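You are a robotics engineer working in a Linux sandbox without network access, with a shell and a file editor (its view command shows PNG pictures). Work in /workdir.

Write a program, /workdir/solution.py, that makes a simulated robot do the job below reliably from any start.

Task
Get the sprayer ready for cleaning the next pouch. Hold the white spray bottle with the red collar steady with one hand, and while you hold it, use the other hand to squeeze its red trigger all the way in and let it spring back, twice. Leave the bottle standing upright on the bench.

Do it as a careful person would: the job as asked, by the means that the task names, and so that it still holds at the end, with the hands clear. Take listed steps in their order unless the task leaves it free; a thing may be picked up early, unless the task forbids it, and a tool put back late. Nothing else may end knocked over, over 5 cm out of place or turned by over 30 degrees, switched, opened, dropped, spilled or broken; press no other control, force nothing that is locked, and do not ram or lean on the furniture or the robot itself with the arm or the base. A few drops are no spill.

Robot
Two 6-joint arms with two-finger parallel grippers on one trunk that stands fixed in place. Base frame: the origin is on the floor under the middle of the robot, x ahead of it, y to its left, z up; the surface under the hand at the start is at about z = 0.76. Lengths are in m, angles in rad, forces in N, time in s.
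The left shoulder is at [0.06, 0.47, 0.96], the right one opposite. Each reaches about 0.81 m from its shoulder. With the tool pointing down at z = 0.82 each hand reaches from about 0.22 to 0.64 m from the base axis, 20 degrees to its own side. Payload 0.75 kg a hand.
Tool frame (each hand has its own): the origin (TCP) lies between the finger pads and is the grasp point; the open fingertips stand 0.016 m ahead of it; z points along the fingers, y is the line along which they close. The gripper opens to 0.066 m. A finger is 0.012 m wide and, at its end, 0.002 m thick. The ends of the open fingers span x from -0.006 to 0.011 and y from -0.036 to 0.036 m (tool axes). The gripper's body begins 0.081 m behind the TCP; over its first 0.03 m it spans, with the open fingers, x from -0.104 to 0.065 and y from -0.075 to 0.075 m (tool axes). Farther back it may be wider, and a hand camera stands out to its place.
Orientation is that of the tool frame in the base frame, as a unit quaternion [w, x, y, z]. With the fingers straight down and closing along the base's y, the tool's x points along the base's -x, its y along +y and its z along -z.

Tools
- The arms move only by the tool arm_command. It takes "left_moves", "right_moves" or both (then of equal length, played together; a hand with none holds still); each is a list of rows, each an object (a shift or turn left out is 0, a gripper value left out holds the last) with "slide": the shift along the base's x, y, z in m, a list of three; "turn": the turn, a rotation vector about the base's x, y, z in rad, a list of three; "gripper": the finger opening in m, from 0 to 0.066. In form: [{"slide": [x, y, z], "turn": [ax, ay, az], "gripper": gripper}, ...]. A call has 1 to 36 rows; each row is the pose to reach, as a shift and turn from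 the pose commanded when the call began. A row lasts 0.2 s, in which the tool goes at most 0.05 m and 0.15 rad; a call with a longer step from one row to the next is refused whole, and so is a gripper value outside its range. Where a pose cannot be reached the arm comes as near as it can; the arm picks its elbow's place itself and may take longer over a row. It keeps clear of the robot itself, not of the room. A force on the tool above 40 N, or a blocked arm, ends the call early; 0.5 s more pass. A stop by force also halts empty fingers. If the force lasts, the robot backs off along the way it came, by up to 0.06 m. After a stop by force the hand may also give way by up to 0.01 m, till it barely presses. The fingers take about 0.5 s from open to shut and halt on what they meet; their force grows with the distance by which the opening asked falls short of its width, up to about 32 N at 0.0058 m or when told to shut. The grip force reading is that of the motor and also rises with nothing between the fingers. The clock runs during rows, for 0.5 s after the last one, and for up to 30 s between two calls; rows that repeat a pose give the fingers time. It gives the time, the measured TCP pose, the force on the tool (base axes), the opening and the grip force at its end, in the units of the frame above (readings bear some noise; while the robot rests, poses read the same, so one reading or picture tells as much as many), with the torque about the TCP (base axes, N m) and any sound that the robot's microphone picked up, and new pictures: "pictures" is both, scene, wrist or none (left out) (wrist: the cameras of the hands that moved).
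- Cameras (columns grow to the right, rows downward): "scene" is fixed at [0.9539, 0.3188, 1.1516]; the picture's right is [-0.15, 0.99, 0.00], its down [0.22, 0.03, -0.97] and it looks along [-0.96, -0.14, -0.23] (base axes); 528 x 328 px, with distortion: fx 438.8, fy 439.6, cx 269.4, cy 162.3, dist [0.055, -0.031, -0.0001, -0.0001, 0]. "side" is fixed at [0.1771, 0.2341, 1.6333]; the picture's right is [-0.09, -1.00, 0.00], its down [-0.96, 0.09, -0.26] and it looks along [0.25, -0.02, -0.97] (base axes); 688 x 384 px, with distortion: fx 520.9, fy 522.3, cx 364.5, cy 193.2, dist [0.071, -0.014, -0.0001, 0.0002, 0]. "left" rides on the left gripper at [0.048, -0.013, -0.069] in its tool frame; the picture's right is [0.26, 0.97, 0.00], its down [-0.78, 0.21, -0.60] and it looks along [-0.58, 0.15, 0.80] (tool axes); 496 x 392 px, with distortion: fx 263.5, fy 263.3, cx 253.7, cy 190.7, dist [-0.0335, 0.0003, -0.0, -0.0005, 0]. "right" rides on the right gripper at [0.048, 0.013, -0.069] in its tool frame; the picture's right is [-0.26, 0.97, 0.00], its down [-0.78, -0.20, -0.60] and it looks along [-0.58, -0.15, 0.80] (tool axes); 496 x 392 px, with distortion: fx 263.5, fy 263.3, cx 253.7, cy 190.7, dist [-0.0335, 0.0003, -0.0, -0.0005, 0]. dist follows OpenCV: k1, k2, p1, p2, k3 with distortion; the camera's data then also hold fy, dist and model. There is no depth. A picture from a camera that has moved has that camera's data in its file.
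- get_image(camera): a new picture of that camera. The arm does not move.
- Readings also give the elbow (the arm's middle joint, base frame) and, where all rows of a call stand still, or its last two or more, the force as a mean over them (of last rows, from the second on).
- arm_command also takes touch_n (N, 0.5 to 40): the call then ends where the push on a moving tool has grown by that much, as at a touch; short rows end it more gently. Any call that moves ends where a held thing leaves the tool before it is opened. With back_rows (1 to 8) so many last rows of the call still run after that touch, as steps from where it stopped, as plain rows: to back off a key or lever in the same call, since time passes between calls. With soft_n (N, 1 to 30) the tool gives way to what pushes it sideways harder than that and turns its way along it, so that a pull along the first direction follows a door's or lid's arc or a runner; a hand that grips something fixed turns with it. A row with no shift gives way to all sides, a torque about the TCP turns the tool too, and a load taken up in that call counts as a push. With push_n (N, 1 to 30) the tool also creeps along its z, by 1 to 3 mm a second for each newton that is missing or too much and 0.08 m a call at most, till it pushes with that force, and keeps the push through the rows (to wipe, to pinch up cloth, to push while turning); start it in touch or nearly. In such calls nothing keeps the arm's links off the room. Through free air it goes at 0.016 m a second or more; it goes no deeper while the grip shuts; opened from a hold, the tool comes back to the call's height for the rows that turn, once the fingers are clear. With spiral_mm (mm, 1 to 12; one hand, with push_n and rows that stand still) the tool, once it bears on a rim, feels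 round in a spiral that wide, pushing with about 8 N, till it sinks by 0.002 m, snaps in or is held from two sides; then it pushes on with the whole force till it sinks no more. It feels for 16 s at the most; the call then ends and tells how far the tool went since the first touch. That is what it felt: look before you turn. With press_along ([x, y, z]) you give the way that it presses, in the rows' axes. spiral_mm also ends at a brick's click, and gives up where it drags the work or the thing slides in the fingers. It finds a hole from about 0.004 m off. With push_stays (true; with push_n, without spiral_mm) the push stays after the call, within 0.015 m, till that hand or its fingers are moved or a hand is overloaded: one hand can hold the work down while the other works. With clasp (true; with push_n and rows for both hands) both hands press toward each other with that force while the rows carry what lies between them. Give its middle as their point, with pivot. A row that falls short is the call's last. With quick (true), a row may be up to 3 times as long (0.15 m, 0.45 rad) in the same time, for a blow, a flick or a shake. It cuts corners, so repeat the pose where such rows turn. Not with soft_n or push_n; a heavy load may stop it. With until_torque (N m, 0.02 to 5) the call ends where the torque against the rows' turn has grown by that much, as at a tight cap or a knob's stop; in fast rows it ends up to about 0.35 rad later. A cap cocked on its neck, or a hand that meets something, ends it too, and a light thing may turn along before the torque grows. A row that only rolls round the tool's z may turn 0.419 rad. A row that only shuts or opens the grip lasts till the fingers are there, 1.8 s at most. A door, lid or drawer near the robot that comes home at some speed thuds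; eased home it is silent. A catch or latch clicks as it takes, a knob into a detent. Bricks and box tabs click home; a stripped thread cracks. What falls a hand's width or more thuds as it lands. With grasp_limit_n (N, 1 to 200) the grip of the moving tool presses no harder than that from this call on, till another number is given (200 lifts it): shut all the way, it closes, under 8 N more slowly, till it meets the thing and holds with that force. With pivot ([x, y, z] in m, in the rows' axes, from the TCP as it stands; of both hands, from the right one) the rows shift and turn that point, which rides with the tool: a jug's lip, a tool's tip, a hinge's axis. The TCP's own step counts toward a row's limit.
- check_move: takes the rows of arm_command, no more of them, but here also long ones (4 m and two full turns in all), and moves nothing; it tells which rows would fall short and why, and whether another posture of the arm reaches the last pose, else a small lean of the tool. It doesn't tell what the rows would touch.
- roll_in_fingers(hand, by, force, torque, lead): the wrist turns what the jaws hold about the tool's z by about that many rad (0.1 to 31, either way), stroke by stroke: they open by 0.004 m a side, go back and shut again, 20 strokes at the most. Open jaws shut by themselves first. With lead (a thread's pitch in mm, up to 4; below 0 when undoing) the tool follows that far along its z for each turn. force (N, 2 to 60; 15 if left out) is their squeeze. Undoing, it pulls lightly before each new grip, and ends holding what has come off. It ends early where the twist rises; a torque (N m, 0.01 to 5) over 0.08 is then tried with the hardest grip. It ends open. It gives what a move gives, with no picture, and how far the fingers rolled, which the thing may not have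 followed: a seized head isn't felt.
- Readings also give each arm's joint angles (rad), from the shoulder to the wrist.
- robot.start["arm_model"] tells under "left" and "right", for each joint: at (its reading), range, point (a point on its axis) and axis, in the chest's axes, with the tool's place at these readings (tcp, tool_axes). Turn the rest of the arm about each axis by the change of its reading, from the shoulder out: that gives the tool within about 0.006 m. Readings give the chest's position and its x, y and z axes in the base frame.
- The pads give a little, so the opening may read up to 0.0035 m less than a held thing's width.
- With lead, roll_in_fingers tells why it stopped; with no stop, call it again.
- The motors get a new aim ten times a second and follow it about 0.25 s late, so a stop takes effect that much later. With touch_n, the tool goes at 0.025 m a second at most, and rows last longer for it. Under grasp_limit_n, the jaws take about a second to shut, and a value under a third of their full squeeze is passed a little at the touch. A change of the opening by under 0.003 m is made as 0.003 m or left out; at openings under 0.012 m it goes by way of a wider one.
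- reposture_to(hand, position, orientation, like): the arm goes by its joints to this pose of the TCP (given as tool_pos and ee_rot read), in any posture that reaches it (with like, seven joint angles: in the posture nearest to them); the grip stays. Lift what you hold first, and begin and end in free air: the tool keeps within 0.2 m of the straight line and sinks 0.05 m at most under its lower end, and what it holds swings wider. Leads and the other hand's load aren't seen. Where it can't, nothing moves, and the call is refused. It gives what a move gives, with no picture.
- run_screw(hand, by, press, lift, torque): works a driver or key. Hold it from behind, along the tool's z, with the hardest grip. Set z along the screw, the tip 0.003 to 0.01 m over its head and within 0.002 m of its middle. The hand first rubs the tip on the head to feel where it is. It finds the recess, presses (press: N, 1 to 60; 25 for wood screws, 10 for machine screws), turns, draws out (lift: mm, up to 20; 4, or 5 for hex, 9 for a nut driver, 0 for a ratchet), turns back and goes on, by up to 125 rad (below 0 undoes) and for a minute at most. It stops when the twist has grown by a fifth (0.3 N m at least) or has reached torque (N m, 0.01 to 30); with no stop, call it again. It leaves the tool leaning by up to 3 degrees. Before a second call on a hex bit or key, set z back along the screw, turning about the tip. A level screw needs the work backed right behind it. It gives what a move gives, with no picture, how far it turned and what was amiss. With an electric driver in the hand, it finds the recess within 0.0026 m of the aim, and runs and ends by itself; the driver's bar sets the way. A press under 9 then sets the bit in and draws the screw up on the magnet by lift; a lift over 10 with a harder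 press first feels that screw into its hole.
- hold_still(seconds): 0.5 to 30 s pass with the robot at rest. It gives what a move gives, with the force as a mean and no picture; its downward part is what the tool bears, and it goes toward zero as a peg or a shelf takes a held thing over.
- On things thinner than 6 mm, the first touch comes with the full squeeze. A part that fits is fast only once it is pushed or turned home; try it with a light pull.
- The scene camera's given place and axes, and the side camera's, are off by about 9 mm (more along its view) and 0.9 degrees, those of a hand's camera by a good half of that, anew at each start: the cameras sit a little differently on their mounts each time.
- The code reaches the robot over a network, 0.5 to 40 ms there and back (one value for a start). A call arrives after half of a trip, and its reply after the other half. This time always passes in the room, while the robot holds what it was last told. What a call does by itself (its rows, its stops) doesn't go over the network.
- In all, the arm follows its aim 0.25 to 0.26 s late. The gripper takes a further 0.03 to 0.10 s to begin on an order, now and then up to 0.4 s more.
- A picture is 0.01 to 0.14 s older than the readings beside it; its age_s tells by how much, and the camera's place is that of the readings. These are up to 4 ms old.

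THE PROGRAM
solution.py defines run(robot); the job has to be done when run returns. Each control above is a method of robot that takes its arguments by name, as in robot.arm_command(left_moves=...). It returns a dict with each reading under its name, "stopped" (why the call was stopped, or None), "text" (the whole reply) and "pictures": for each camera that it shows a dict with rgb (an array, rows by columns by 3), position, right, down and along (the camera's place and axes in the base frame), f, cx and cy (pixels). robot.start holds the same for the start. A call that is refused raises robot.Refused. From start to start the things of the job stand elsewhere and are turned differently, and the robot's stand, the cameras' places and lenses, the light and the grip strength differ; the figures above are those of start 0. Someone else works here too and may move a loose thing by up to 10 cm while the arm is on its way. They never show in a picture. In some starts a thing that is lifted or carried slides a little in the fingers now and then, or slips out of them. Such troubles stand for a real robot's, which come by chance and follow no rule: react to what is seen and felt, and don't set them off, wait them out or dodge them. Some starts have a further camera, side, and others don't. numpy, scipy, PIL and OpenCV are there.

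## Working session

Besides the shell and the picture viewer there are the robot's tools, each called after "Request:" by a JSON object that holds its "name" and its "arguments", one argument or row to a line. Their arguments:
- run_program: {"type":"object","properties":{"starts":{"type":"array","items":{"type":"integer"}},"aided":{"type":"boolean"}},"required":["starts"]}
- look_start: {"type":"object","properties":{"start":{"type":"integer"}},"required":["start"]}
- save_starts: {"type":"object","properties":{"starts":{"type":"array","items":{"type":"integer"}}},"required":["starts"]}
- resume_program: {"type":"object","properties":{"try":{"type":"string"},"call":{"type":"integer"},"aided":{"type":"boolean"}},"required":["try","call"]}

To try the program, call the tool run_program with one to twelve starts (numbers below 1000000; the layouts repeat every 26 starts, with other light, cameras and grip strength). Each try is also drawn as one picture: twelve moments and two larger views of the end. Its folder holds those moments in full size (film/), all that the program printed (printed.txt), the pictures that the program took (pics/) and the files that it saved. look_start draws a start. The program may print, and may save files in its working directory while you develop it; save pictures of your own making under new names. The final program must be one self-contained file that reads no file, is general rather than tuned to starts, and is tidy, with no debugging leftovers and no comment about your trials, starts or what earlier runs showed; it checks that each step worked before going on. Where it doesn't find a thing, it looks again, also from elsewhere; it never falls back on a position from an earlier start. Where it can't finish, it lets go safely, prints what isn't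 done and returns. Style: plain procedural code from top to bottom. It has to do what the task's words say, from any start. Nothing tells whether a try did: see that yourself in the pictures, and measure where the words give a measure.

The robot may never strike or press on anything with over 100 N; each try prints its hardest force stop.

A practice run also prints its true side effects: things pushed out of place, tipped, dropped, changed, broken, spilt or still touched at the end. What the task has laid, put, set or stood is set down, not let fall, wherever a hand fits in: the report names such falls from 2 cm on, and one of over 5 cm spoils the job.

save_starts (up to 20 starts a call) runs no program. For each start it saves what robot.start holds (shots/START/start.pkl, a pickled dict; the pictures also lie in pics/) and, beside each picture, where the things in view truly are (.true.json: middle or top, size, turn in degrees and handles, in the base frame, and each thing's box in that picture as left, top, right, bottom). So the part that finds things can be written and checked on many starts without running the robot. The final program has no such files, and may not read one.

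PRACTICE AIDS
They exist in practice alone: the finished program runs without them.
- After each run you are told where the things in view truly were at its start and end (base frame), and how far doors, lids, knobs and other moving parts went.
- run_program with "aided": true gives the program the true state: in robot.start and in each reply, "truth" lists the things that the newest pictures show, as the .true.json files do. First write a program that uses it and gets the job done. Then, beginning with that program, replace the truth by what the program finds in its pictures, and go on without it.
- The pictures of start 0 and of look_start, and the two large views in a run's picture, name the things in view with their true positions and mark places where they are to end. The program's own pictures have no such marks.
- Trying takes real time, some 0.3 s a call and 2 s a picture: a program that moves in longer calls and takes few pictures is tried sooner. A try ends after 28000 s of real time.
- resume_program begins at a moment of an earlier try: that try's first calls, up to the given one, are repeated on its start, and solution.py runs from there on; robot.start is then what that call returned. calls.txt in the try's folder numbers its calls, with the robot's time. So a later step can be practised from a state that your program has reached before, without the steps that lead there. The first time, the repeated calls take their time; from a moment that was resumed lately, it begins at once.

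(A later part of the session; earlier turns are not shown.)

```bash
cd /workdir; ls dev runs | head -100; cat dev/p3_task.py
```

```text
dev:
brief.py
common.py
dbg.py
exp1.py
exp2.py
mk.sh
motion0.py
p1_vision.py
p2_arm.py
p3_task.py
shape.pkl
t1.py
t10.py
t11.py
t2.py
t3.py
t4.py
t5.py
t6.py
t7.py
t8.py
t9.py
views.py
vis0.py

runs:
003_start4
004_start4
005_start0
005_start9
006_start4
007_start4
008_start4
009_start0
010_start0
010_start1
010_start12
010_start2
010_start20
010_start22
011_start10
011_start22
011_start3
011_start5
011_start6
011_start7
011_start8
011_start9
012_start11
012_start13
012_start14
012_start15
012_start16
012_start17
012_start18
012_start19
012_start21
012_start23
012_start24
012_start25

def look(job, hand, roughly=None):
    """Update where this hand sees the bottle: where it last saw it, or around a rough pose."""
    camera, guess = hand_view(job, hand), roughly or job["seen"][hand]
    pose, match = best_fit(camera, [guess])
    if roughly or match < SURE_MATCH:
        others = search(camera, guess, 0.07, [-0.15, 0, 0.15], np.geomspace(0.72, 1.35, 13))
        pose, match = best_fit(camera, [guess] + others)
    if roughly and match < GOOD_MATCH:
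        pose, match = find_anywhere(camera)
    require(match > (GOOD_MATCH if roughly else FAIR_MATCH), f"the {hand} hand has lost sight of the bottle")
    require(roughly or np.linalg.norm(place(pose, COLLAR) - place(guess, COLLAR)) < 0.03, "the bottle has moved")
    job["seen"][hand] = pose
    return camera, pose


def overlook(job, hand, point, radius):
    """Hold the hand high, `radius` from its shoulder, looking down toward a point."""
    azimuth = bearing(hand, point)
    position = SHOULDER[hand] + rotation(azimuth * UP) @ [radius, 0, 0.09]
    if np.linalg.norm(tool_pose(job, hand)[0] - position) > 0.02:
        swing(job, hand, (position, tool_axes(azimuth, np.radians(78))), WRIST_DOWN)


def park(job, hand, ahead=0.4):
    overlook(job, hand, np.array([ahead, 0, 0]), 0.22)


def locate(job):
    """Find the standing bottle with any camera, swivelling the arms between the rounds."""
    for ahead in (0.4, 0.75, 0.2):
        for hand in HANDS:
            park(job, hand, ahead)
        for name in job["cameras"]:
            pose, match = find_anywhere(hand_view(job, name) if name in HANDS else view(job, name))
            if match > GOOD_MATCH:
                return np.r_[pose[0][:2], BENCH_Z], rotation(heading(pose) * UP)
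    raise RuntimeError("no standing spray bottle is in sight")


def look_from_above(job, hand, bottle):
    distance = np.linalg.norm((bottle[0] - SHOULDER[hand])[:2])
    overlook(job, hand, bottle[0], np.clip(distance - 0.13, 0.18, 0.5))
    return look(job, hand, roughly=bottle)[1]


# ---------------------------------------------------------------- reaching for the bottle

SAFE_Z = 1.01
STAND_OFF = 0.09
HEAD_TIPS = np.array([0.002, 0.0, 0.159])
BODY_GRASP = np.array([0.008, 0.0046, 0.082]), tool_axes(np.radians(30), np.radians(17))
TRIGGER_GRASP = np.array([0.0125, -0.008, 0.126]), tool_axes(np.radians(-90), np.radians(15))


def grasp_pose(bottle, grasp, back=0.0, up=0.0):
    """The tool's pose for a grasp (fingertips and tool axes in the bottle's frame), or short of it."""
    axes = bottle[1] @ grasp[1]
    return place(bottle, grasp[0]) - axes @ (FINGERTIPS + [0, 0, back]) + up * UP, axes


def reachable(hand, poses, wrist, least_elbow=0.6):
    """Whether the arm can pass through these poses well inside its joints' ranges."""
    joints = np.array([joints_for(hand, pose, wrist) for pose in poses])
    return (np.all(np.abs(joints) >= [0, 0, least_elbow, 0, 0.22, 0])
            and np.all(np.abs(joints) < [2.5, 1.35, 2.65, 2.9, 2.0, 2.9])
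            and np.all(np.abs(np.diff(joints, axis=0)) < 1.5))


def approach(job, hand, grasp, stages):
    """Close in by stages (distance left, miss allowed sideways), with a look after every move."""
    for back, allowed in stages:
        goal = grasp_pose(job["seen"][hand], grasp, back)
        for _ in range(5):
            move(job, hand, goal, step=0.004 + back / 6)
            goal = grasp_pose(look(job, hand)[1], grasp, back)
            miss = np.abs((tool_pose(job, hand)[0] - goal[0]) @ goal[1])
            if np.all(miss < allowed + np.array([0.002, 0, 0.002])):
                break
        else:
            raise RuntimeError(f"the {hand} hand cannot line up with the bottle")


def withdraw(job, hand):
    """Open the hand, draw it straight back from the bottle, raise it and park it."""
    if opening(job, hand) < OPEN - 0.0005:
        require(grip(job, hand, OPEN) > OPEN - 0.002, f"the {hand} hand does not open")
    position, axes = tool_pose(job, hand)
    if position[2] < SAFE_Z - 0.03:
        clear = position - 0.04 * axes[:, 2]
        move(job, hand, (clear, axes), step=0.008)
        inward = 0.05 * unit((SHOULDER[hand] - clear)[:2])
        move(job, hand, (np.r_[clear[:2] + inward, SAFE_Z], axes))
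    park(job, hand)


# ---------------------------------------------------------------- turning and shifting the bottle

LIFT = 0.013


def change(bottle, goal):
    """The shift over the bench and the turn that take the bottle to the goal."""
    return (goal[0] - bottle[0]) * [1, 1, 0], wrapped(heading(goal) - heading(bottle))


def slight(shift, turn):
    return np.linalg.norm(shift) < 0.018 and abs(turn) < 0.12


def carry_plan(hand, bottle, goal):
    """A grasp on the head and equal steps that reach the goal, or else part of the way; or None.

    A well bent elbow comes first: in a stretched arm the joints' friction reads as a large force.
    """
    shift, turn = change(bottle, goal)
    both_ways = turn, turn - np.copysign(2 * np.pi, turn)
    pitches = np.radians([90, 80, 100, 70, 110, 60, 50, 40])
    for part, angles in ((1, both_ways), (0, both_ways), (1, [turn / 2]), (1, [0]), (0.5, [0])):
        for elbow, pitch, angle, azimuth in product((0.85, 0.7, 0.55), pitches, angles, (0, np.pi)):
            grasp = HEAD_TIPS, tool_axes(azimuth, pitch)
            poses = [grasp_pose((bottle[0] + share * part * shift, bottle[1] @ rotation(share * angle * UP)),
                                grasp, back) for share in np.linspace(0, 1, 7) for back in (0, 0.04)]
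            if not slight(part * shift, angle) and reachable(hand, poses, WRIST_DOWN, elbow):
                count = int(max(part * np.linalg.norm(shift) / 0.026, abs(angle) / 0.8)) + 1
                return grasp, part * shift / count, angle / count, count
    return None


def set_down(job, hand):
    """Lower the bottle until the bench stops it, then stop pressing on it."""
    for step in range(9):
        position, axes = tool_pose(job, hand)
        ran = follow(job, hand, between((position, axes), (position - 0.005 * UP, axes), 0.003))
        if step and ran and position[2] - tool_pose(job, hand)[0][2] < 0.002:
            call(job, "arm_command", **{hand + "_moves": [{"slide": [0, 0, 0.006]}]})
            return


def carry(job, hand, grasp, shift, turn, count):
    """Take the bottle by the sides of its head and move it step by step, just clear of the bench."""
    move(job, hand, grasp_pose(job["seen"][hand], grasp, 0.04, 0.015))
    look(job, hand)
    approach(job, hand, grasp, [(0.026, 0.005), (0.008, 0.004), (0, 0.002)])
    position, axes = tool_pose(job, hand)
    foot, upright = job["seen"][hand]
    held_foot, held_axes = (foot - position) @ axes, axes.T @ upright
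    require(0.012 < grip(job, hand, 0) < 0.026, "the bottle's head is not between the fingers")
    job["homes"].setdefault(hand, (foot, upright))
    try:
        for step in range(count + 1):
            axes = upright @ rotation(step * turn * UP) @ held_axes.T
            move(job, hand, (foot + step * shift + LIFT * UP - axes @ held_foot, axes), 0.006, 0.008)
            position, axes = tool_pose(job, hand)
            job["seen"][hand] = position + axes @ held_foot, axes @ held_axes
            slide = (look(job, hand)[1][0] - position) @ axes - held_foot
            require(opening(job, hand) > 0.01 and np.linalg.norm(slide) < 0.012, "the bottle has slipped")
    finally:
        if opening(job, hand) > 0.01:
            set_down(job, hand)
    withdraw(job, hand)


def suits_both_hands(bottle, margin):
    """Whether both hands get at the bottle from the robot's side, even if it is `margin` off."""
    if abs(wrapped(heading(bottle) - np.radians(33))) > np.radians(15 if margin else 30):
        return False
    if margin and bottle[0] @ [1, 0.6, 0] > 0.49:
        return False
    return all(reachable(hand, [grasp_pose((bottle[0] + margin * offset, bottle[1]), grasp, back)
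                                for back in (STAND_OFF, 0)], WRIST_UP)
               for offset in np.array([[1, 0, 0], [-1, 0, 0], [0, 1, 0], [0, -1, 0]])
               for hand, grasp in (("right", BODY_GRASP), ("left", TRIGGER_GRASP)))


def work_pose(hand, bottle, margin):
    """The nearest pose that suits both hands, no nearer to the bench's edge unless that is far off."""
    shifts = sorted(0.02 * np.array(list(product(range(-8, 6), range(-15, 16), [0]))), key=np.linalg.norm)
    for shift, degrees in product(shifts, (32, 24, 40)):
        pose = bottle[0] + shift, bottle[1] @ rotation((np.radians(degrees) - heading(bottle)) * UP)
        in_reach = np.linalg.norm((pose[0] - SHOULDER[hand])[:2]) < 0.535
        if in_reach and (shift[0] >= 0 or pose[0][0] > 0.38) and suits_both_hands(pose, margin):
            return pose
    raise RuntimeError("no place near the bottle suits both hands")


def present(job, bottle, margin):
    """Turn and, if need be, shift the bottle so that both hands get at it."""
    for hand in sorted(HANDS, key=lambda name: np.linalg.norm(bottle[0] - SHOULDER[name])):
        seen = look_from_above(job, hand, bottle)
        goal = work_pose(hand, seen, margin)
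        if slight(*change(seen, goal)):
            return
        plan = carry_plan(hand, seen, goal)
        if plan:
            carry(job, hand, *plan)
            return
        park(job, hand)
    raise RuntimeError("the bottle's head is out of reach")


def put_back(job):
    """Undo the carrying with the hands that did it, and see that the bottle stands."""
    for _ in range(5):
        bottle = locate(job)
        if not job["homes"]:
            return
        hand, home = list(job["homes"].items())[-1]
        seen = look_from_above(job, hand, bottle)
        if slight(*change(seen, home)):
            del job["homes"][hand]
        else:
            plan = carry_plan(hand, seen, home)
            require(plan, "the bottle's place is out of reach")
            carry(job, hand, *plan)
    raise RuntimeError("the bottle is not yet back in its place")


# ---------------------------------------------------------------- holding and squeezing

STROKES = 2


def face_bottle(job, hand, grasp, bottle):
    """Turn the hand level, bring it down a hand's width from the bottle, and look."""
    position, axes = grasp_pose(bottle, grasp, STAND_OFF, 0.02)
    swing(job, hand, (np.r_[position[:2], SAFE_Z], axes), WRIST_UP)
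    move(job, hand, (position, axes))
    return look(job, hand, roughly=bottle)[1]


def hold(job, bottle):
    """Grip the bottle's body with the right hand; gives the width held."""
    seen = face_bottle(job, "right", BODY_GRASP, bottle)
    require(suits_both_hands(seen, 0), "the bottle stands badly for two hands")
    approach(job, "right", BODY_GRASP, [(0.075, 0.008), (0.05, 0.004), (0.028, 0.0018), (0.012, 0.0018), (0, 0.002)])
    width = grip(job, "right", 0.05)
    miss = tool_pose(job, "right")[0] - grasp_pose(look(job, "right")[1], BODY_GRASP)[0]
    require(0.058 < width < OPEN - 0.0005 and np.linalg.norm(miss) < 0.008, "the right hand has no firm hold")
    return width


def squeeze(job, held_width):
    """One stroke: pinch trigger and collar together, then open. It counts if two of three signs agree."""
    width = grip(job, "left", 0.03)
    clicked = "click" in job["now"]["text"]
    require(abs(opening(job, "right") - held_width) < 0.003, "the right hand has lost its hold")
    signs = [clicked, 0.043 < width < 0.05, trigger_angle(*look(job, "left")) >= 18]
    require(sum(signs) >= 2, "the trigger did not go all the way in")
    job["strokes"] += 1
    grip(job, "left", OPEN)
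    require(trigger_angle(*look(job, "left")) <= 4, "the trigger did not spring back")


def hold_and_pump(job):
    bottle, margin = locate(job), 0.02 + 0.005 * len(job["troubles"])
    if job["troubles"] or not suits_both_hands(bottle, margin):
        present(job, bottle, margin)
        bottle = locate(job)
    require(suits_both_hands(bottle, 0), "the bottle stands badly for two hands")
    held_width = hold(job, bottle)
    face_bottle(job, "left", TRIGGER_GRASP, bottle)
    approach(job, "left", TRIGGER_GRASP, [(0.07, 0.008), (0.04, 0.004), (0.022, 0.002), (0, 0.0025)])
    while job["strokes"] < STROKES:
        squeeze(job, held_width)


# ---------------------------------------------------------------- the job

def attempt(job, step, *arguments):
    """Run a step and tell whether it worked; notes the reason if not."""
    try:
        step(job, *arguments)
    except (RuntimeError, job["robot"].Refused) as trouble:
        job["troubles"].append(str(trouble))
        return False
    return True


def persist(job, step):
    """Try a step several times; both hands let go and withdraw after every try."""
    for _ in range(6):
        worked = attempt(job, step)
        clear = [attempt(job, withdraw, hand) or attempt(job, withdraw, hand) for hand in HANDS]
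        if worked or not all(clear):
            return worked and all(clear)
    return False


def run(robot):
    job = dict(robot=robot, now=dict(robot.start), strokes=0, troubles=[], seen={}, homes={},
               way={hand: SLACK_JOINTS for hand in HANDS},
               mount={hand: dict(match=-1) for hand in HANDS},
               cameras=[name for name in ("side", "scene") + HANDS if name in robot.start["pictures"]])
    for hand in HANDS:
        calibrate(job, hand, with_layers(robot.start["pictures"][hand]))

    if not persist(job, hold_and_pump):
        print(f"Not done: {job['strokes']} of {STROKES} strokes made; {job['troubles'][-1]}.")
    if not persist(job, put_back):
        print(f"Not done: leaving the bottle upright in its place; {job['troubles'][-1]}.")
```

```bash
cd /workdir; cat dev/p1_vision.py; cat dev/p2_arm.py
```

```text
"""Hold the spray bottle with one hand and pump its trigger twice with the other.

The arms' readings are centimetres off, so each hand is steered by its own camera: a solid
model of the bottle is fitted to the edges in the picture, relative to the fingers seen there.
A pose is a pair (position, rotation matrix). The bottle's frame has its origin in the middle
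of its foot, x along the nozzle and z up.
"""
from itertools import product

import cv2
import numpy as np
from scipy.spatial import ConvexHull
from scipy.spatial.transform import Rotation

BENCH_Z = 0.76
WHITE, RED, BLACK = 1, 2, 3
UP = np.array([0.0, 0.0, 1.0])
COLLAR = np.array([0.0, 0.0, 0.122])
TRIGGER_PIVOT = np.array([0.0345, 0.0, 0.158])
FAIR_MATCH, GOOD_MATCH, SURE_MATCH = 0.42, 0.56, 0.75


# ---------------------------------------------------------------- poses and shapes

def rotation(vector):
    return Rotation.from_rotvec(vector).as_matrix()


def rotation_vector(matrix):
    return Rotation.from_matrix(matrix).as_rotvec()


def place(pose, points):
    return np.asarray(points) @ pose[1].T + pose[0]


def heading(pose):
    return np.arctan2(pose[1][1, 0], pose[1][0, 0])


def wrapped(angle):
    return (angle + np.pi) % (2 * np.pi) - np.pi


def unit(vectors):
    return vectors / (np.linalg.norm(vectors, axis=-1, keepdims=True) + 1e-12)


def solid(colour, corners_mm):
    """A convex part: its colour, corners and face planes."""
    corners = np.array(corners_mm) / 1000
    return colour, corners, np.unique(ConvexHull(corners).equations.round(6), axis=0)


def lathed(profile):
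    """Corners of a round part, from (radius, height) pairs."""
    angles = np.arange(32) * np.pi / 16
    return [(r * np.cos(a), r * np.sin(a), z) for r, z in profile for a in angles]


def lofted(sections, roundness=1.0):
    """Corners of a part that runs along x, from (x, half width, bottom, top) sections."""
    angles = (np.arange(16) + 0.5) * np.pi / 8
    ring = np.c_[np.cos(angles), np.sin(angles)]
    ring = np.sign(ring) * np.abs(ring) ** roundness
    return [(x, half * c, (low + high + (high - low) * s) / 2)
            for x, half, low, high in sections for c, s in ring]


def blade(levels):
    """Corners of a piece of the trigger, from (height, back, front) levels."""
    return [(x, y, z) for z, back, front in levels for x in (back, front) for y in (-5.7, 5.7)]


def finger(side):
    """Corners of an open finger in the tool frame."""
    levels = [(16, (-1.1, 8.9), (33.1, 34.9)), (-68, (-29.7, 26.7), (40.5, 67.8))]
    return [(x, side * y, z) for z, xs, ys in levels for x in xs for y in ys]


TRIGGER = [
    solid(RED, blade([(150.6, 31.4, 39.5), (134.5, 31.4, 37.8)])),
    solid(RED, blade([(134.5, 31.4, 37.8), (115.5, 40.2, 43.7)])),
]
BOTTLE = TRIGGER + [
    solid(WHITE, lathed([(30, 0), (33.3, 4.7), (33.5, 72), (32.1, 82.7), (27, 93.8), (13.8, 108.4)])),
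    solid(WHITE, lathed([(13.8, 108.4), (12.5, 113.3)])),
    solid(RED, lathed([(16.4, 113.3), (16.7, 128), (15.7, 130.6)])),
    solid(WHITE, lathed([(11.6, 130.6), (10.7, 153.1)])),
    solid(WHITE, lofted([(-20.4, 8.1, 153.5, 167.3), (-11.4, 9.7, 150.4, 174.8),
                         (17.7, 9.4, 152.3, 176.8), (33.1, 9.3, 156.3, 174.3),
                         (39.8, 7.6, 158.7, 171.3)], 0.6)),
    solid(RED, lofted([(40.2, 6.7, 158.6, 172), (52.2, 6.7, 158.6, 172)])),
    solid(WHITE, lofted([(8.4, 5.5, 136.8, 147.8), (21.5, 5.1, 140, 150.2)])),
]
FINGERS = [solid(BLACK, finger(-1)), solid(BLACK, finger(1))]


# ---------------------------------------------------------------- fitting shapes to pictures

def camera_axes(camera):
    return np.array([camera["right"], camera["down"], camera["along"]])


def project(camera, points):
    local = (points - camera["position"]) @ camera_axes(camera).T
    flat = local[..., :2] / np.maximum(local[..., 2:], 0.005)
    r2 = np.minimum((flat ** 2).sum(-1, keepdims=True), 2.5)
    k1, k2 = camera.get("dist", (0, 0))[:2]
    focal = [camera["f"], camera.get("fy", camera["f"])]
    return flat * (1 + k1 * r2 + k2 * r2 ** 2) * focal + [camera["cx"], camera["cy"]]


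def sample(image, pixels):
    """Image values at a 2-D array of pixel positions; NaN outside the image."""
    pixels = np.clip(pixels, -9, 9999).astype(np.float32)
    return cv2.remap(image, pixels[..., 0], pixels[..., 1], cv2.INTER_LINEAR,
                     borderMode=cv2.BORDER_CONSTANT, borderValue=(np.nan,) * 4)


def with_layers(picture):
    """The picture with smoothed layers added: red, green, blue and redness."""
    smooth = cv2.GaussianBlur(np.asarray(picture["rgb"], np.float32), (0, 0), 0.7)
    r, g, b = cv2.split(smooth)
    redness = r - g - 1.5 * np.maximum(g - b, 0) - 0.5 * np.maximum(b - g, 0)
    return dict(picture, layers=np.dstack([smooth, redness]))


def is_red(layers):
    return np.clip((layers[..., 3] / (layers[..., 0] + 15) - 0.2) / 0.15, 0, 1)


def is_grey(layers):
    colour = layers[..., :3]
    return np.clip((colour.min(-1) / (colour.max(-1) + 15) - 0.45) / 0.2, 0, 1)


def outline(model, camera, pose, spacing):
    """Points on the visible borders of a model's parts.

    Gives their places in the model, their pixels, their outward normals in the picture,
    and the colours inside and outside of the border (0: the room).
    """
    eye = (camera["position"] - pose[0]) @ pose[1]
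    points, tangents, parts = [], [], []
    for index, (_, corners, _) in enumerate(model):
        local = (place(pose, corners) - camera["position"]) @ camera_axes(camera).T
        flat = local[:, :2] / np.maximum(local[:, 2:], 0.001)
        hull = cv2.convexHull(flat.astype(np.float32), returnPoints=False).ravel()
        ring = corners[np.r_[hull, hull[0]]]
        sides = np.diff(ring, axis=0)
        run = np.r_[0, np.linalg.norm(np.cross(sides, unit(ring[1:] - eye)), axis=1).cumsum()]
        steps = np.interp(np.arange(spacing / 2, run[-1] - 1e-6, spacing), run, np.arange(len(ring)))
        side = steps.astype(int)
        points.append(ring[side] + sides[side] * (steps - side)[:, None])
        tangents.append(sides[side])
        parts.append(np.full(len(side), index))
    points, tangents, parts = map(np.concatenate, (points, tangents, parts))

    rays = points + 0.0004 * unit(np.cross(tangents, points - eye)) - eye
    nearest = np.full(len(points), np.inf)
    outside = np.zeros(len(points), int)
    for index, (colour, _, planes) in enumerate(model):
        slope = rays @ planes[:, :3].T + 1e-12
        crossing = -(planes[:, :3] @ eye + planes[:, 3]) / slope
        enter = np.where(slope < 0, crossing, 0).max(1)
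        leave = np.where(slope > 0, crossing, np.inf).min(1)
        hit = (enter < leave) & (enter < nearest) & (parts != index)
        nearest[hit], outside[hit] = enter[hit], colour
    inside = np.array([part[0] for part in model])[parts]
    shown = ((nearest - 1) * np.linalg.norm(rays, axis=1) > -0.0008) & (outside != inside)

    pixels = project(camera, place(pose, points))
    along = unit(project(camera, place(pose, points + 0.001 * tangents)) - pixels)
    normals = along[:, ::-1] * [1, -1]
    return [values[shown] for values in (points, pixels, normals, inside, outside)]


def nearest_edges(camera, pixels, normals, inside, outside, reach):
    """For outline points: the way to a fitting edge in pixels, its weight, and what is in view."""
    steps = np.arange(-reach - 3, reach + 3.01, 0.5)
    strip = sample(camera["layers"], pixels[:, None] + steps[:, None] * normals[:, None])
    red = is_red(strip[:, :-12])
    jump = strip[:, 4:-8] - strip[:, 8:-4]
    contrast = np.linalg.norm(jump[..., :3], axis=2) / 1.7
    score = np.where((inside == RED)[:, None], jump[..., 3] * red,
                     np.where((outside == RED)[:, None], -jump[..., 3], contrast) * (1 - red))
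    before, middle, after = score[:, :-2], score[:, 1:-1], score[:, 2:]
    peak = (middle >= before) & (middle > after) & (middle > 5)
    merit = np.where(peak, np.sqrt(np.clip(middle, 0, 80)), 0) * np.exp(-0.5 * (steps[7:-7] / reach) ** 2)
    best = np.arange(len(pixels)), merit.argmax(1)
    fine = 0.25 * (before - after)[best] / np.minimum((before - 2 * middle + after)[best], -1e-6)
    offset = np.where(peak[best], steps[7:-7][best[1]] + fine, 0)
    weight = np.where(peak[best], np.clip(middle[best] / 25, 0, 1), 0)
    return offset, weight, np.isfinite(score[:, score.shape[1] // 2])


def fit(model, camera, pose, centre, tilt_spread, reaches):
    """Pull a model's outline onto the picture's edges.

    Gives the pose and the share of the outline that lies on edges, red borders counting double.
    """
    first_axes = pose[1]
    prior = np.diag(1 / np.square(np.r_[0.03, 0.03, 0.03, tilt_spread]))
    for reach in reaches:
        points, pixels, normals, inside, outside = outline(model, camera, pose, 0.002)
        if len(points) < 40:
            return pose, 0.0
        offset, weight, in_view = nearest_edges(camera, pixels, normals, inside, outside, reach)
        edges = pixels + offset[:, None] * normals
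        for _ in range(4):
            world, pivot = place(pose, points), place(pose, centre)
            pixels = project(camera, world)
            nudged = project(camera, world + 1e-5 * np.eye(3)[:, None])
            slope = ((nudged - pixels) * normals).sum(2).T / 1e-5
            jacobian = np.c_[slope, np.cross(world - pivot, slope)]
            miss = ((edges - pixels) * normals).sum(1)
            trust = weight / (1 + (miss / (0.35 * reach)) ** 2) ** 2 / 4
            drift = np.r_[0, 0, 0, rotation_vector(pose[1] @ first_axes.T)]
            step = np.linalg.solve(jacobian.T @ (jacobian * trust[:, None]) + prior,
                                   jacobian.T @ (trust * miss) - prior @ drift)
            axes = rotation(step[3:]) @ pose[1]
            pose = pivot + step[:3] - axes @ centre, axes
    count = np.where(inside == RED, 2, 1)
    on_edge = np.sqrt(weight) * (np.abs(miss) < 1)
    return pose, (count * on_edge).sum() / max((count * in_view).sum(), 0.4 * count.sum())


def edge_maps(layers):
    """How well each pixel suits the border of a white or a red part, for 16 outward directions."""
    gx, gy = (cv2.Sobel(layers, cv2.CV_32F, dx, 1 - dx) / 4 for dx in (1, 0))
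    square = gx ** 2 + gy ** 2
    contrast, red_contrast = np.sqrt(square[..., :3].mean(2)) + 0.01, np.sqrt(square[..., 3]) + 0.01
    grey = is_grey(layers) * np.clip(layers[..., 1] / 140, 0.4, 1)
    red = is_red(layers)
    maps = {WHITE: [], RED: []}
    for angle in np.arange(16) * np.pi / 8:
        c, s = float(np.cos(angle)), float(np.sin(angle))
        rise = gx * c + gy * s
        inward = round(2 * s), round(2 * c)
        white_border = ((rise[..., :3] ** 2).mean(2) / contrast ** 2) ** 3 * np.minimum(contrast / 30, 1)
        red_border = np.maximum(-rise[..., 3] / red_contrast, 0) ** 3 * np.minimum(red_contrast / 40, 1)
        for colour, border, fill in ((WHITE, white_border, grey), (RED, red_border, red)):
            value = np.nan_to_num(border * np.roll(fill, inward, (0, 1)), nan=0.2)
            maps[colour].append(cv2.GaussianBlur(cv2.dilate(value, np.ones((3, 3))), (0, 0), 0.8))
    return maps


def search(camera, guess, span, turns, depths):
    """The best few bottle poses within `span` across the view, at the given turns and depths."""
    ray = place(guess, COLLAR) - camera["position"]
    distance, along = np.linalg.norm(ray), unit(ray)
    right = unit(np.cross(camera["down"], along))
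    down = np.cross(along, right)
    pixel = 0.0015
    slack = int(span / pixel)
    half = slack + 85
    view = dict(position=camera["position"], right=right, down=down, along=along,
                f=distance / pixel, cx=half, cy=half)
    grid = np.arange(-half, half + 1) * pixel
    plane = camera["position"] + ray + grid[:, None, None] * down + grid[:, None] * right
    maps = edge_maps(sample(camera["layers"], project(camera, plane)))

    found = []
    for turn in turns:
        axes = rotation(turn * UP) @ guess[1]
        for depth in distance * np.asarray(depths):
            pose = camera["position"] + depth * along - axes @ COLLAR, axes
            _, pixels, normals, inside, _ = outline(BOTTLE, view, pose, 0.004)
            ways = np.round(np.arctan2(normals[:, 1], normals[:, 0]) * 8 / np.pi).astype(int) % 16
            total, count = np.zeros((2 * slack + 1,) * 2, np.float32), 20
            for (x, y), way, colour in zip(pixels.round().astype(int), ways, inside):
                if max(abs(x - half), abs(y - half)) <= half - slack:
                    share = 2 if colour == RED else 1
                    total += share * maps[colour][way][y - slack:y + slack + 1, x - slack:x + slack + 1]
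                    count += share
            _, score, _, (x, y) = cv2.minMaxLoc(total)
            aim = unit(ray + pixel * ((x - slack) * right + (y - slack) * down))
            found.append((score / count, (camera["position"] + depth * aim - axes @ COLLAR, axes)))
    found.sort(key=lambda entry: -entry[0])
    return [pose for _, pose in found[:3]]


def best_fit(camera, poses):
    distance = np.linalg.norm(place(poses[0], COLLAR) - camera["position"])
    if distance > 0.35:
        spread, reaches = (0.02, 0.02, 0.3), (3, 3, 2, 2)
    else:
        spread, reaches = (0.04, 0.04, 0.2), (10, 7, 5, 3, 2)
    return max((fit(BOTTLE, camera, pose, COLLAR, spread, reaches) for pose in poses),
               key=lambda result: result[1])


def find_anywhere(camera):
    """Try every place on the bench where red shows above white; gives the best pose and its match."""
    xs, ys = np.arange(0.15, 0.75, 0.004), np.arange(-0.45, 0.55, 0.004)
    feet = np.stack(np.meshgrid(xs, ys, BENCH_Z), -1)[:, :, 0]

    def share(test, height, blur):
        values = test(sample(camera["layers"], project(camera, feet + height * UP)))
        return cv2.GaussianBlur(np.nan_to_num(values), (0, 0), blur)

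    def is_white(layers):
        return is_grey(layers) * np.clip(layers[..., 1] / 200, 0, 1) ** 2

    promise = share(is_red, 0.122, 2) * share(is_white, 0.075, 2) * (0.3 + share(is_white, 0.16, 2))
    best = None, 0.0
    for _ in range(5):
        _, top, _, (column, row) = cv2.minMaxLoc(promise)
        if top < 0.002 or best[1] > SURE_MATCH:
            break
        cv2.circle(promise, (column, row), 12, 0, -1)
        guess = feet[row, column], np.eye(3)
        depths = [1.0] if np.linalg.norm(guess[0] - camera["position"]) > 0.6 else [0.86, 1.0, 1.16]
        poses = search(camera, guess, 0.04, np.arange(18) * np.pi / 9, depths)
        best = max(best, best_fit(camera, poses), key=lambda result: result[1])
    return best


def find_fingers(camera, tool):
    """The tool's pose as its own camera shows it, from the open fingers, and the match."""
    points, pixels, normals = outline(FINGERS, camera, tool, 0.002)[:3]
    near_tip = points[:, 2] > -0.02
    points, normals = place(tool, points[near_tip]), normals[near_tip]
    light = cv2.GaussianBlur(np.log(camera["layers"][..., :3].mean(2) + 10), (0, 0), 1.6)
    slope = np.dstack(np.gradient(light)[::-1])
    slope /= np.linalg.norm(slope, axis=2, keepdims=True) + 0.02
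    across, deep = np.linspace(-0.011, 0.011, 21), np.linspace(-0.021, 0.021, 29)
    shifts = np.stack(np.meshgrid(across, across, deep), -1).reshape(-1, 3) @ camera_axes(camera)
    seen = np.nan_to_num(sample(slope, project(camera, points + shifts[:, None])))
    score = (np.maximum((seen * normals).sum(2), 0) ** 2).sum(1)
    start = tool[0] + shifts[score.argmax()], tool[1]
    return fit(FINGERS, camera, start, np.zeros(3), (0.005,) * 3, (5, 3, 2))



def trigger_angle(camera, bottle):
    """How many degrees the trigger is pressed in, from a close view of its side."""
    def match(degrees):
        turn = rotation([0, np.radians(degrees), 0])
        pose = place(bottle, TRIGGER_PIVOT - turn @ TRIGGER_PIVOT), bottle[1] @ turn
        offset, weight, in_view = nearest_edges(camera, *outline(TRIGGER, camera, pose, 0.001)[1:], 4)
        return (weight * np.exp(-offset ** 2 / 8)).sum() / max(in_view.sum(), 20)

    return max(range(-4, 27, 2), key=match)

# ---------------------------------------------------------------- the arms

HANDS = ("left", "right")
SHOULDER = {"left": np.array([0.06, 0.47, 0.96]), "right": np.array([0.06, -0.47, 0.96])}
UPPER_ARM, FOREARM, HAND_LENGTH = 0.3058, 0.3, 0.2
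ELBOW_OFFSET = 0.196
OPEN = 0.066
FINGERTIPS = np.array([0.004, 0.0, 0.016])
WRIST_DOWN, WRIST_UP = 1, -1
SLACK_JOINTS = np.array([0, 1, 1, 0, 1, 0])


def tool_axes(azimuth, pitch, roll=0.0):
    """Fingers pointing toward `azimuth`, `pitch` below the level."""
    return rotation(azimuth * UP) @ rotation([0, np.pi / 2 + pitch, 0]) @ rotation(roll * UP)


def bearing(hand, point):
    offset = point - SHOULDER[hand]
    return np.arctan2(offset[1], offset[0])


def joints_for(hand, pose, wrist):
    """Waist, shoulder, elbow, forearm roll, wrist bend and hand roll; all 0 for an upright arm."""
    centre = pose[0] - HAND_LENGTH * pose[1][:, 2] - SHOULDER[hand]
    waist = np.arctan2(centre[1], centre[0])
    elbow = np.arccos(np.clip((centre @ centre - UPPER_ARM ** 2 - FOREARM ** 2)
                              / (2 * UPPER_ARM * FOREARM), -1, 1))
    shoulder = (np.arctan2(np.hypot(*centre[:2]), centre[2])
                - np.arctan2(FOREARM * np.sin(elbow), UPPER_ARM + FOREARM * np.cos(elbow)))
    rest = (rotation(waist * UP) @ rotation([0, shoulder + elbow, 0])).T @ pose[1]
    return np.array([waist, shoulder, elbow,
                     np.arctan2(wrist * rest[1, 2], wrist * rest[0, 2]),
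                     wrist * np.arccos(np.clip(rest[2, 2], -1, 1)),
                     np.arctan2(wrist * rest[2, 1], -wrist * rest[2, 0])])


def pose_for(hand, joints):
    upper = rotation(joints[0] * UP) @ rotation([0, joints[1], 0])
    fore = upper @ rotation([0, joints[2], 0])
    axes = fore @ Rotation.from_euler("ZYZ", joints[3:]).as_matrix()
    return SHOULDER[hand] + (UPPER_ARM * upper + FOREARM * fore + HAND_LENGTH * axes) @ UP, axes


def friction_lead(joints, way):
    """How far each joint's command must lead it, for the way it last went (1, -1 or 0: unknown)."""
    reach = UPPER_ARM * np.sin(joints[1]) + FOREARM * np.sin(joints[1] + joints[2])
    rising = np.array([0.0025, -0.005, 0.003, 0.003, 0.002, 0.003])
    falling = np.array([-0.0025, -0.015 - 0.068 * reach, -0.011, -0.003, -0.006, -0.003])
    return (rising + falling + way * (rising - falling)) / 2


def tool_pose(job, hand):
    quaternion = np.roll(job["now"][hand + "_ee_rot"], -1)
    return np.array(job["now"][hand + "_tool_pos"]), Rotation.from_quat(quaternion).as_matrix()


def wrist_side(job, hand):
    return WRIST_DOWN if job["now"][hand + "_joint angles"][5] > 0 else WRIST_UP


def opening(job, hand):
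    return job["now"][hand + "_grip_width"]


def require(condition, complaint):
    if not condition:
        raise RuntimeError(complaint)


def call(job, control, **arguments):
    reply = getattr(job["robot"], control)(**arguments)
    job["now"].update(reply)
    return reply


def between(start, goal, step):
    """Poses along the straight way from `start` to `goal`, without `start`."""
    shift, turn = goal[0] - start[0], rotation_vector(goal[1] @ start[1].T)
    count = int(max(np.linalg.norm(shift) / step, np.linalg.norm(turn) / 0.09)) + 1
    return [(start[0] + share * shift, rotation(share * turn) @ start[1])
            for share in np.arange(1, count + 1) / count]


def follow(job, hand, path):
    """Run the tool through some poses, leading each joint by its friction. False if it was stopped."""
    for first in range(0, len(path), 16):
        wrist, way = wrist_side(job, hand), job["way"][hand]
        joints = joints_for(hand, tool_pose(job, hand), wrist)
        origin = pose_for(hand, joints + friction_lead(joints, way))
        aims = []
        for pose in path[first:first + 16]:
            previous, joints = joints, joints_for(hand, pose, wrist)
            turning = (np.abs(joints - previous) > 0.0015) & (np.sign(joints - previous) != way)
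            if turning.any():
                way = np.where(turning, np.sign(joints - previous), way)
                aims.append(pose_for(hand, previous + friction_lead(previous, way)))
            aims.append(pose_for(hand, joints + friction_lead(joints, way)))
        rows = [{"slide": (position - origin[0]).tolist(),
                 "turn": rotation_vector(axes @ origin[1].T).tolist()}
                for position, axes in aims + aims[-1:]]
        stopped = call(job, "arm_command", **{hand + "_moves": rows})["stopped"]
        job["way"][hand] = SLACK_JOINTS if stopped else way
        if stopped:
            return False
    return True


def move(job, hand, goal, tolerance=0.01, step=0.025):
    """Go straight to a pose and correct what the soft joints leave."""
    for _ in range(3):
        require(follow(job, hand, between(tool_pose(job, hand), goal, step)), f"the {hand} arm was stopped")
        miss = np.linalg.norm(tool_pose(job, hand)[0] - goal[0])
        if miss < tolerance:
            break
    require(miss < 0.025, f"the {hand} arm fell short")


def swing(job, hand, goal, wrist):
    """Go to a pose in free air by the joints, which lets the wrist bend over to its other side."""
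    before = joints_for(hand, tool_pose(job, hand), wrist_side(job, hand))
    joints = joints_for(hand, goal, wrist)
    mirror = 1 if hand == "right" else -1
    like = np.insert(joints * [mirror, 1, 1, mirror, 1, mirror]
                     + [0, -ELBOW_OFFSET, ELBOW_OFFSET, 0, 0, 0], 2, 0)
    quaternion = np.roll(Rotation.from_matrix(goal[1]).as_quat(), 1)
    call(job, "reposture_to", hand=hand, position=goal[0].tolist(),
         orientation=quaternion.tolist(), like=like.tolist())
    job["way"][hand] = np.sign(joints - before)


def grip(job, hand, width, force=200):
    """Open or shut the fingers and wait for them; gives the opening reached."""
    call(job, "arm_command", grasp_limit_n=force, **{hand + "_moves": [{"gripper": width}] * 5})
    return opening(job, hand)


# ---------------------------------------------------------------- looking

def calibrate(job, hand, camera):
    """Keep the best measure so far of how the hand's camera sits relative to its fingers."""
    if opening(job, hand) < OPEN - 0.001 or job["mount"][hand]["match"] > 0.9:
        return
    (position, axes), match = find_fingers(camera, tool_pose(job, hand))
    if match > job["mount"][hand]["match"]:
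        job["mount"][hand] = dict(position=(camera["position"] - position) @ axes,
                                  axes=camera_axes(camera) @ axes, match=match)


def view(job, name):
    return with_layers(call(job, "get_image", camera=name)["pictures"][name])


def hand_view(job, hand):
    """A new picture from a hand, its place corrected and its own fingers blanked out."""
    camera = view(job, hand)
    calibrate(job, hand, camera)
    tool, mount = tool_pose(job, hand), job["mount"][hand]
    camera["position"] = place(tool, mount["position"])
    camera["right"], camera["down"], camera["along"] = mount["axes"] @ tool[1].T
    covered = np.zeros(camera["layers"].shape[:2], np.uint8)
    for _, corners, _ in FINGERS:
        shut = np.sign(corners) * [0, (OPEN - opening(job, hand)) / 2, 0]
        pixels = project(camera, place(tool, corners - shut))
        cv2.fillConvexPoly(covered, cv2.convexHull(pixels.round().astype(np.int32)), 1)
    camera["layers"][cv2.dilate(covered, np.ones((5, 5))) > 0] = np.nan
    return camera
```

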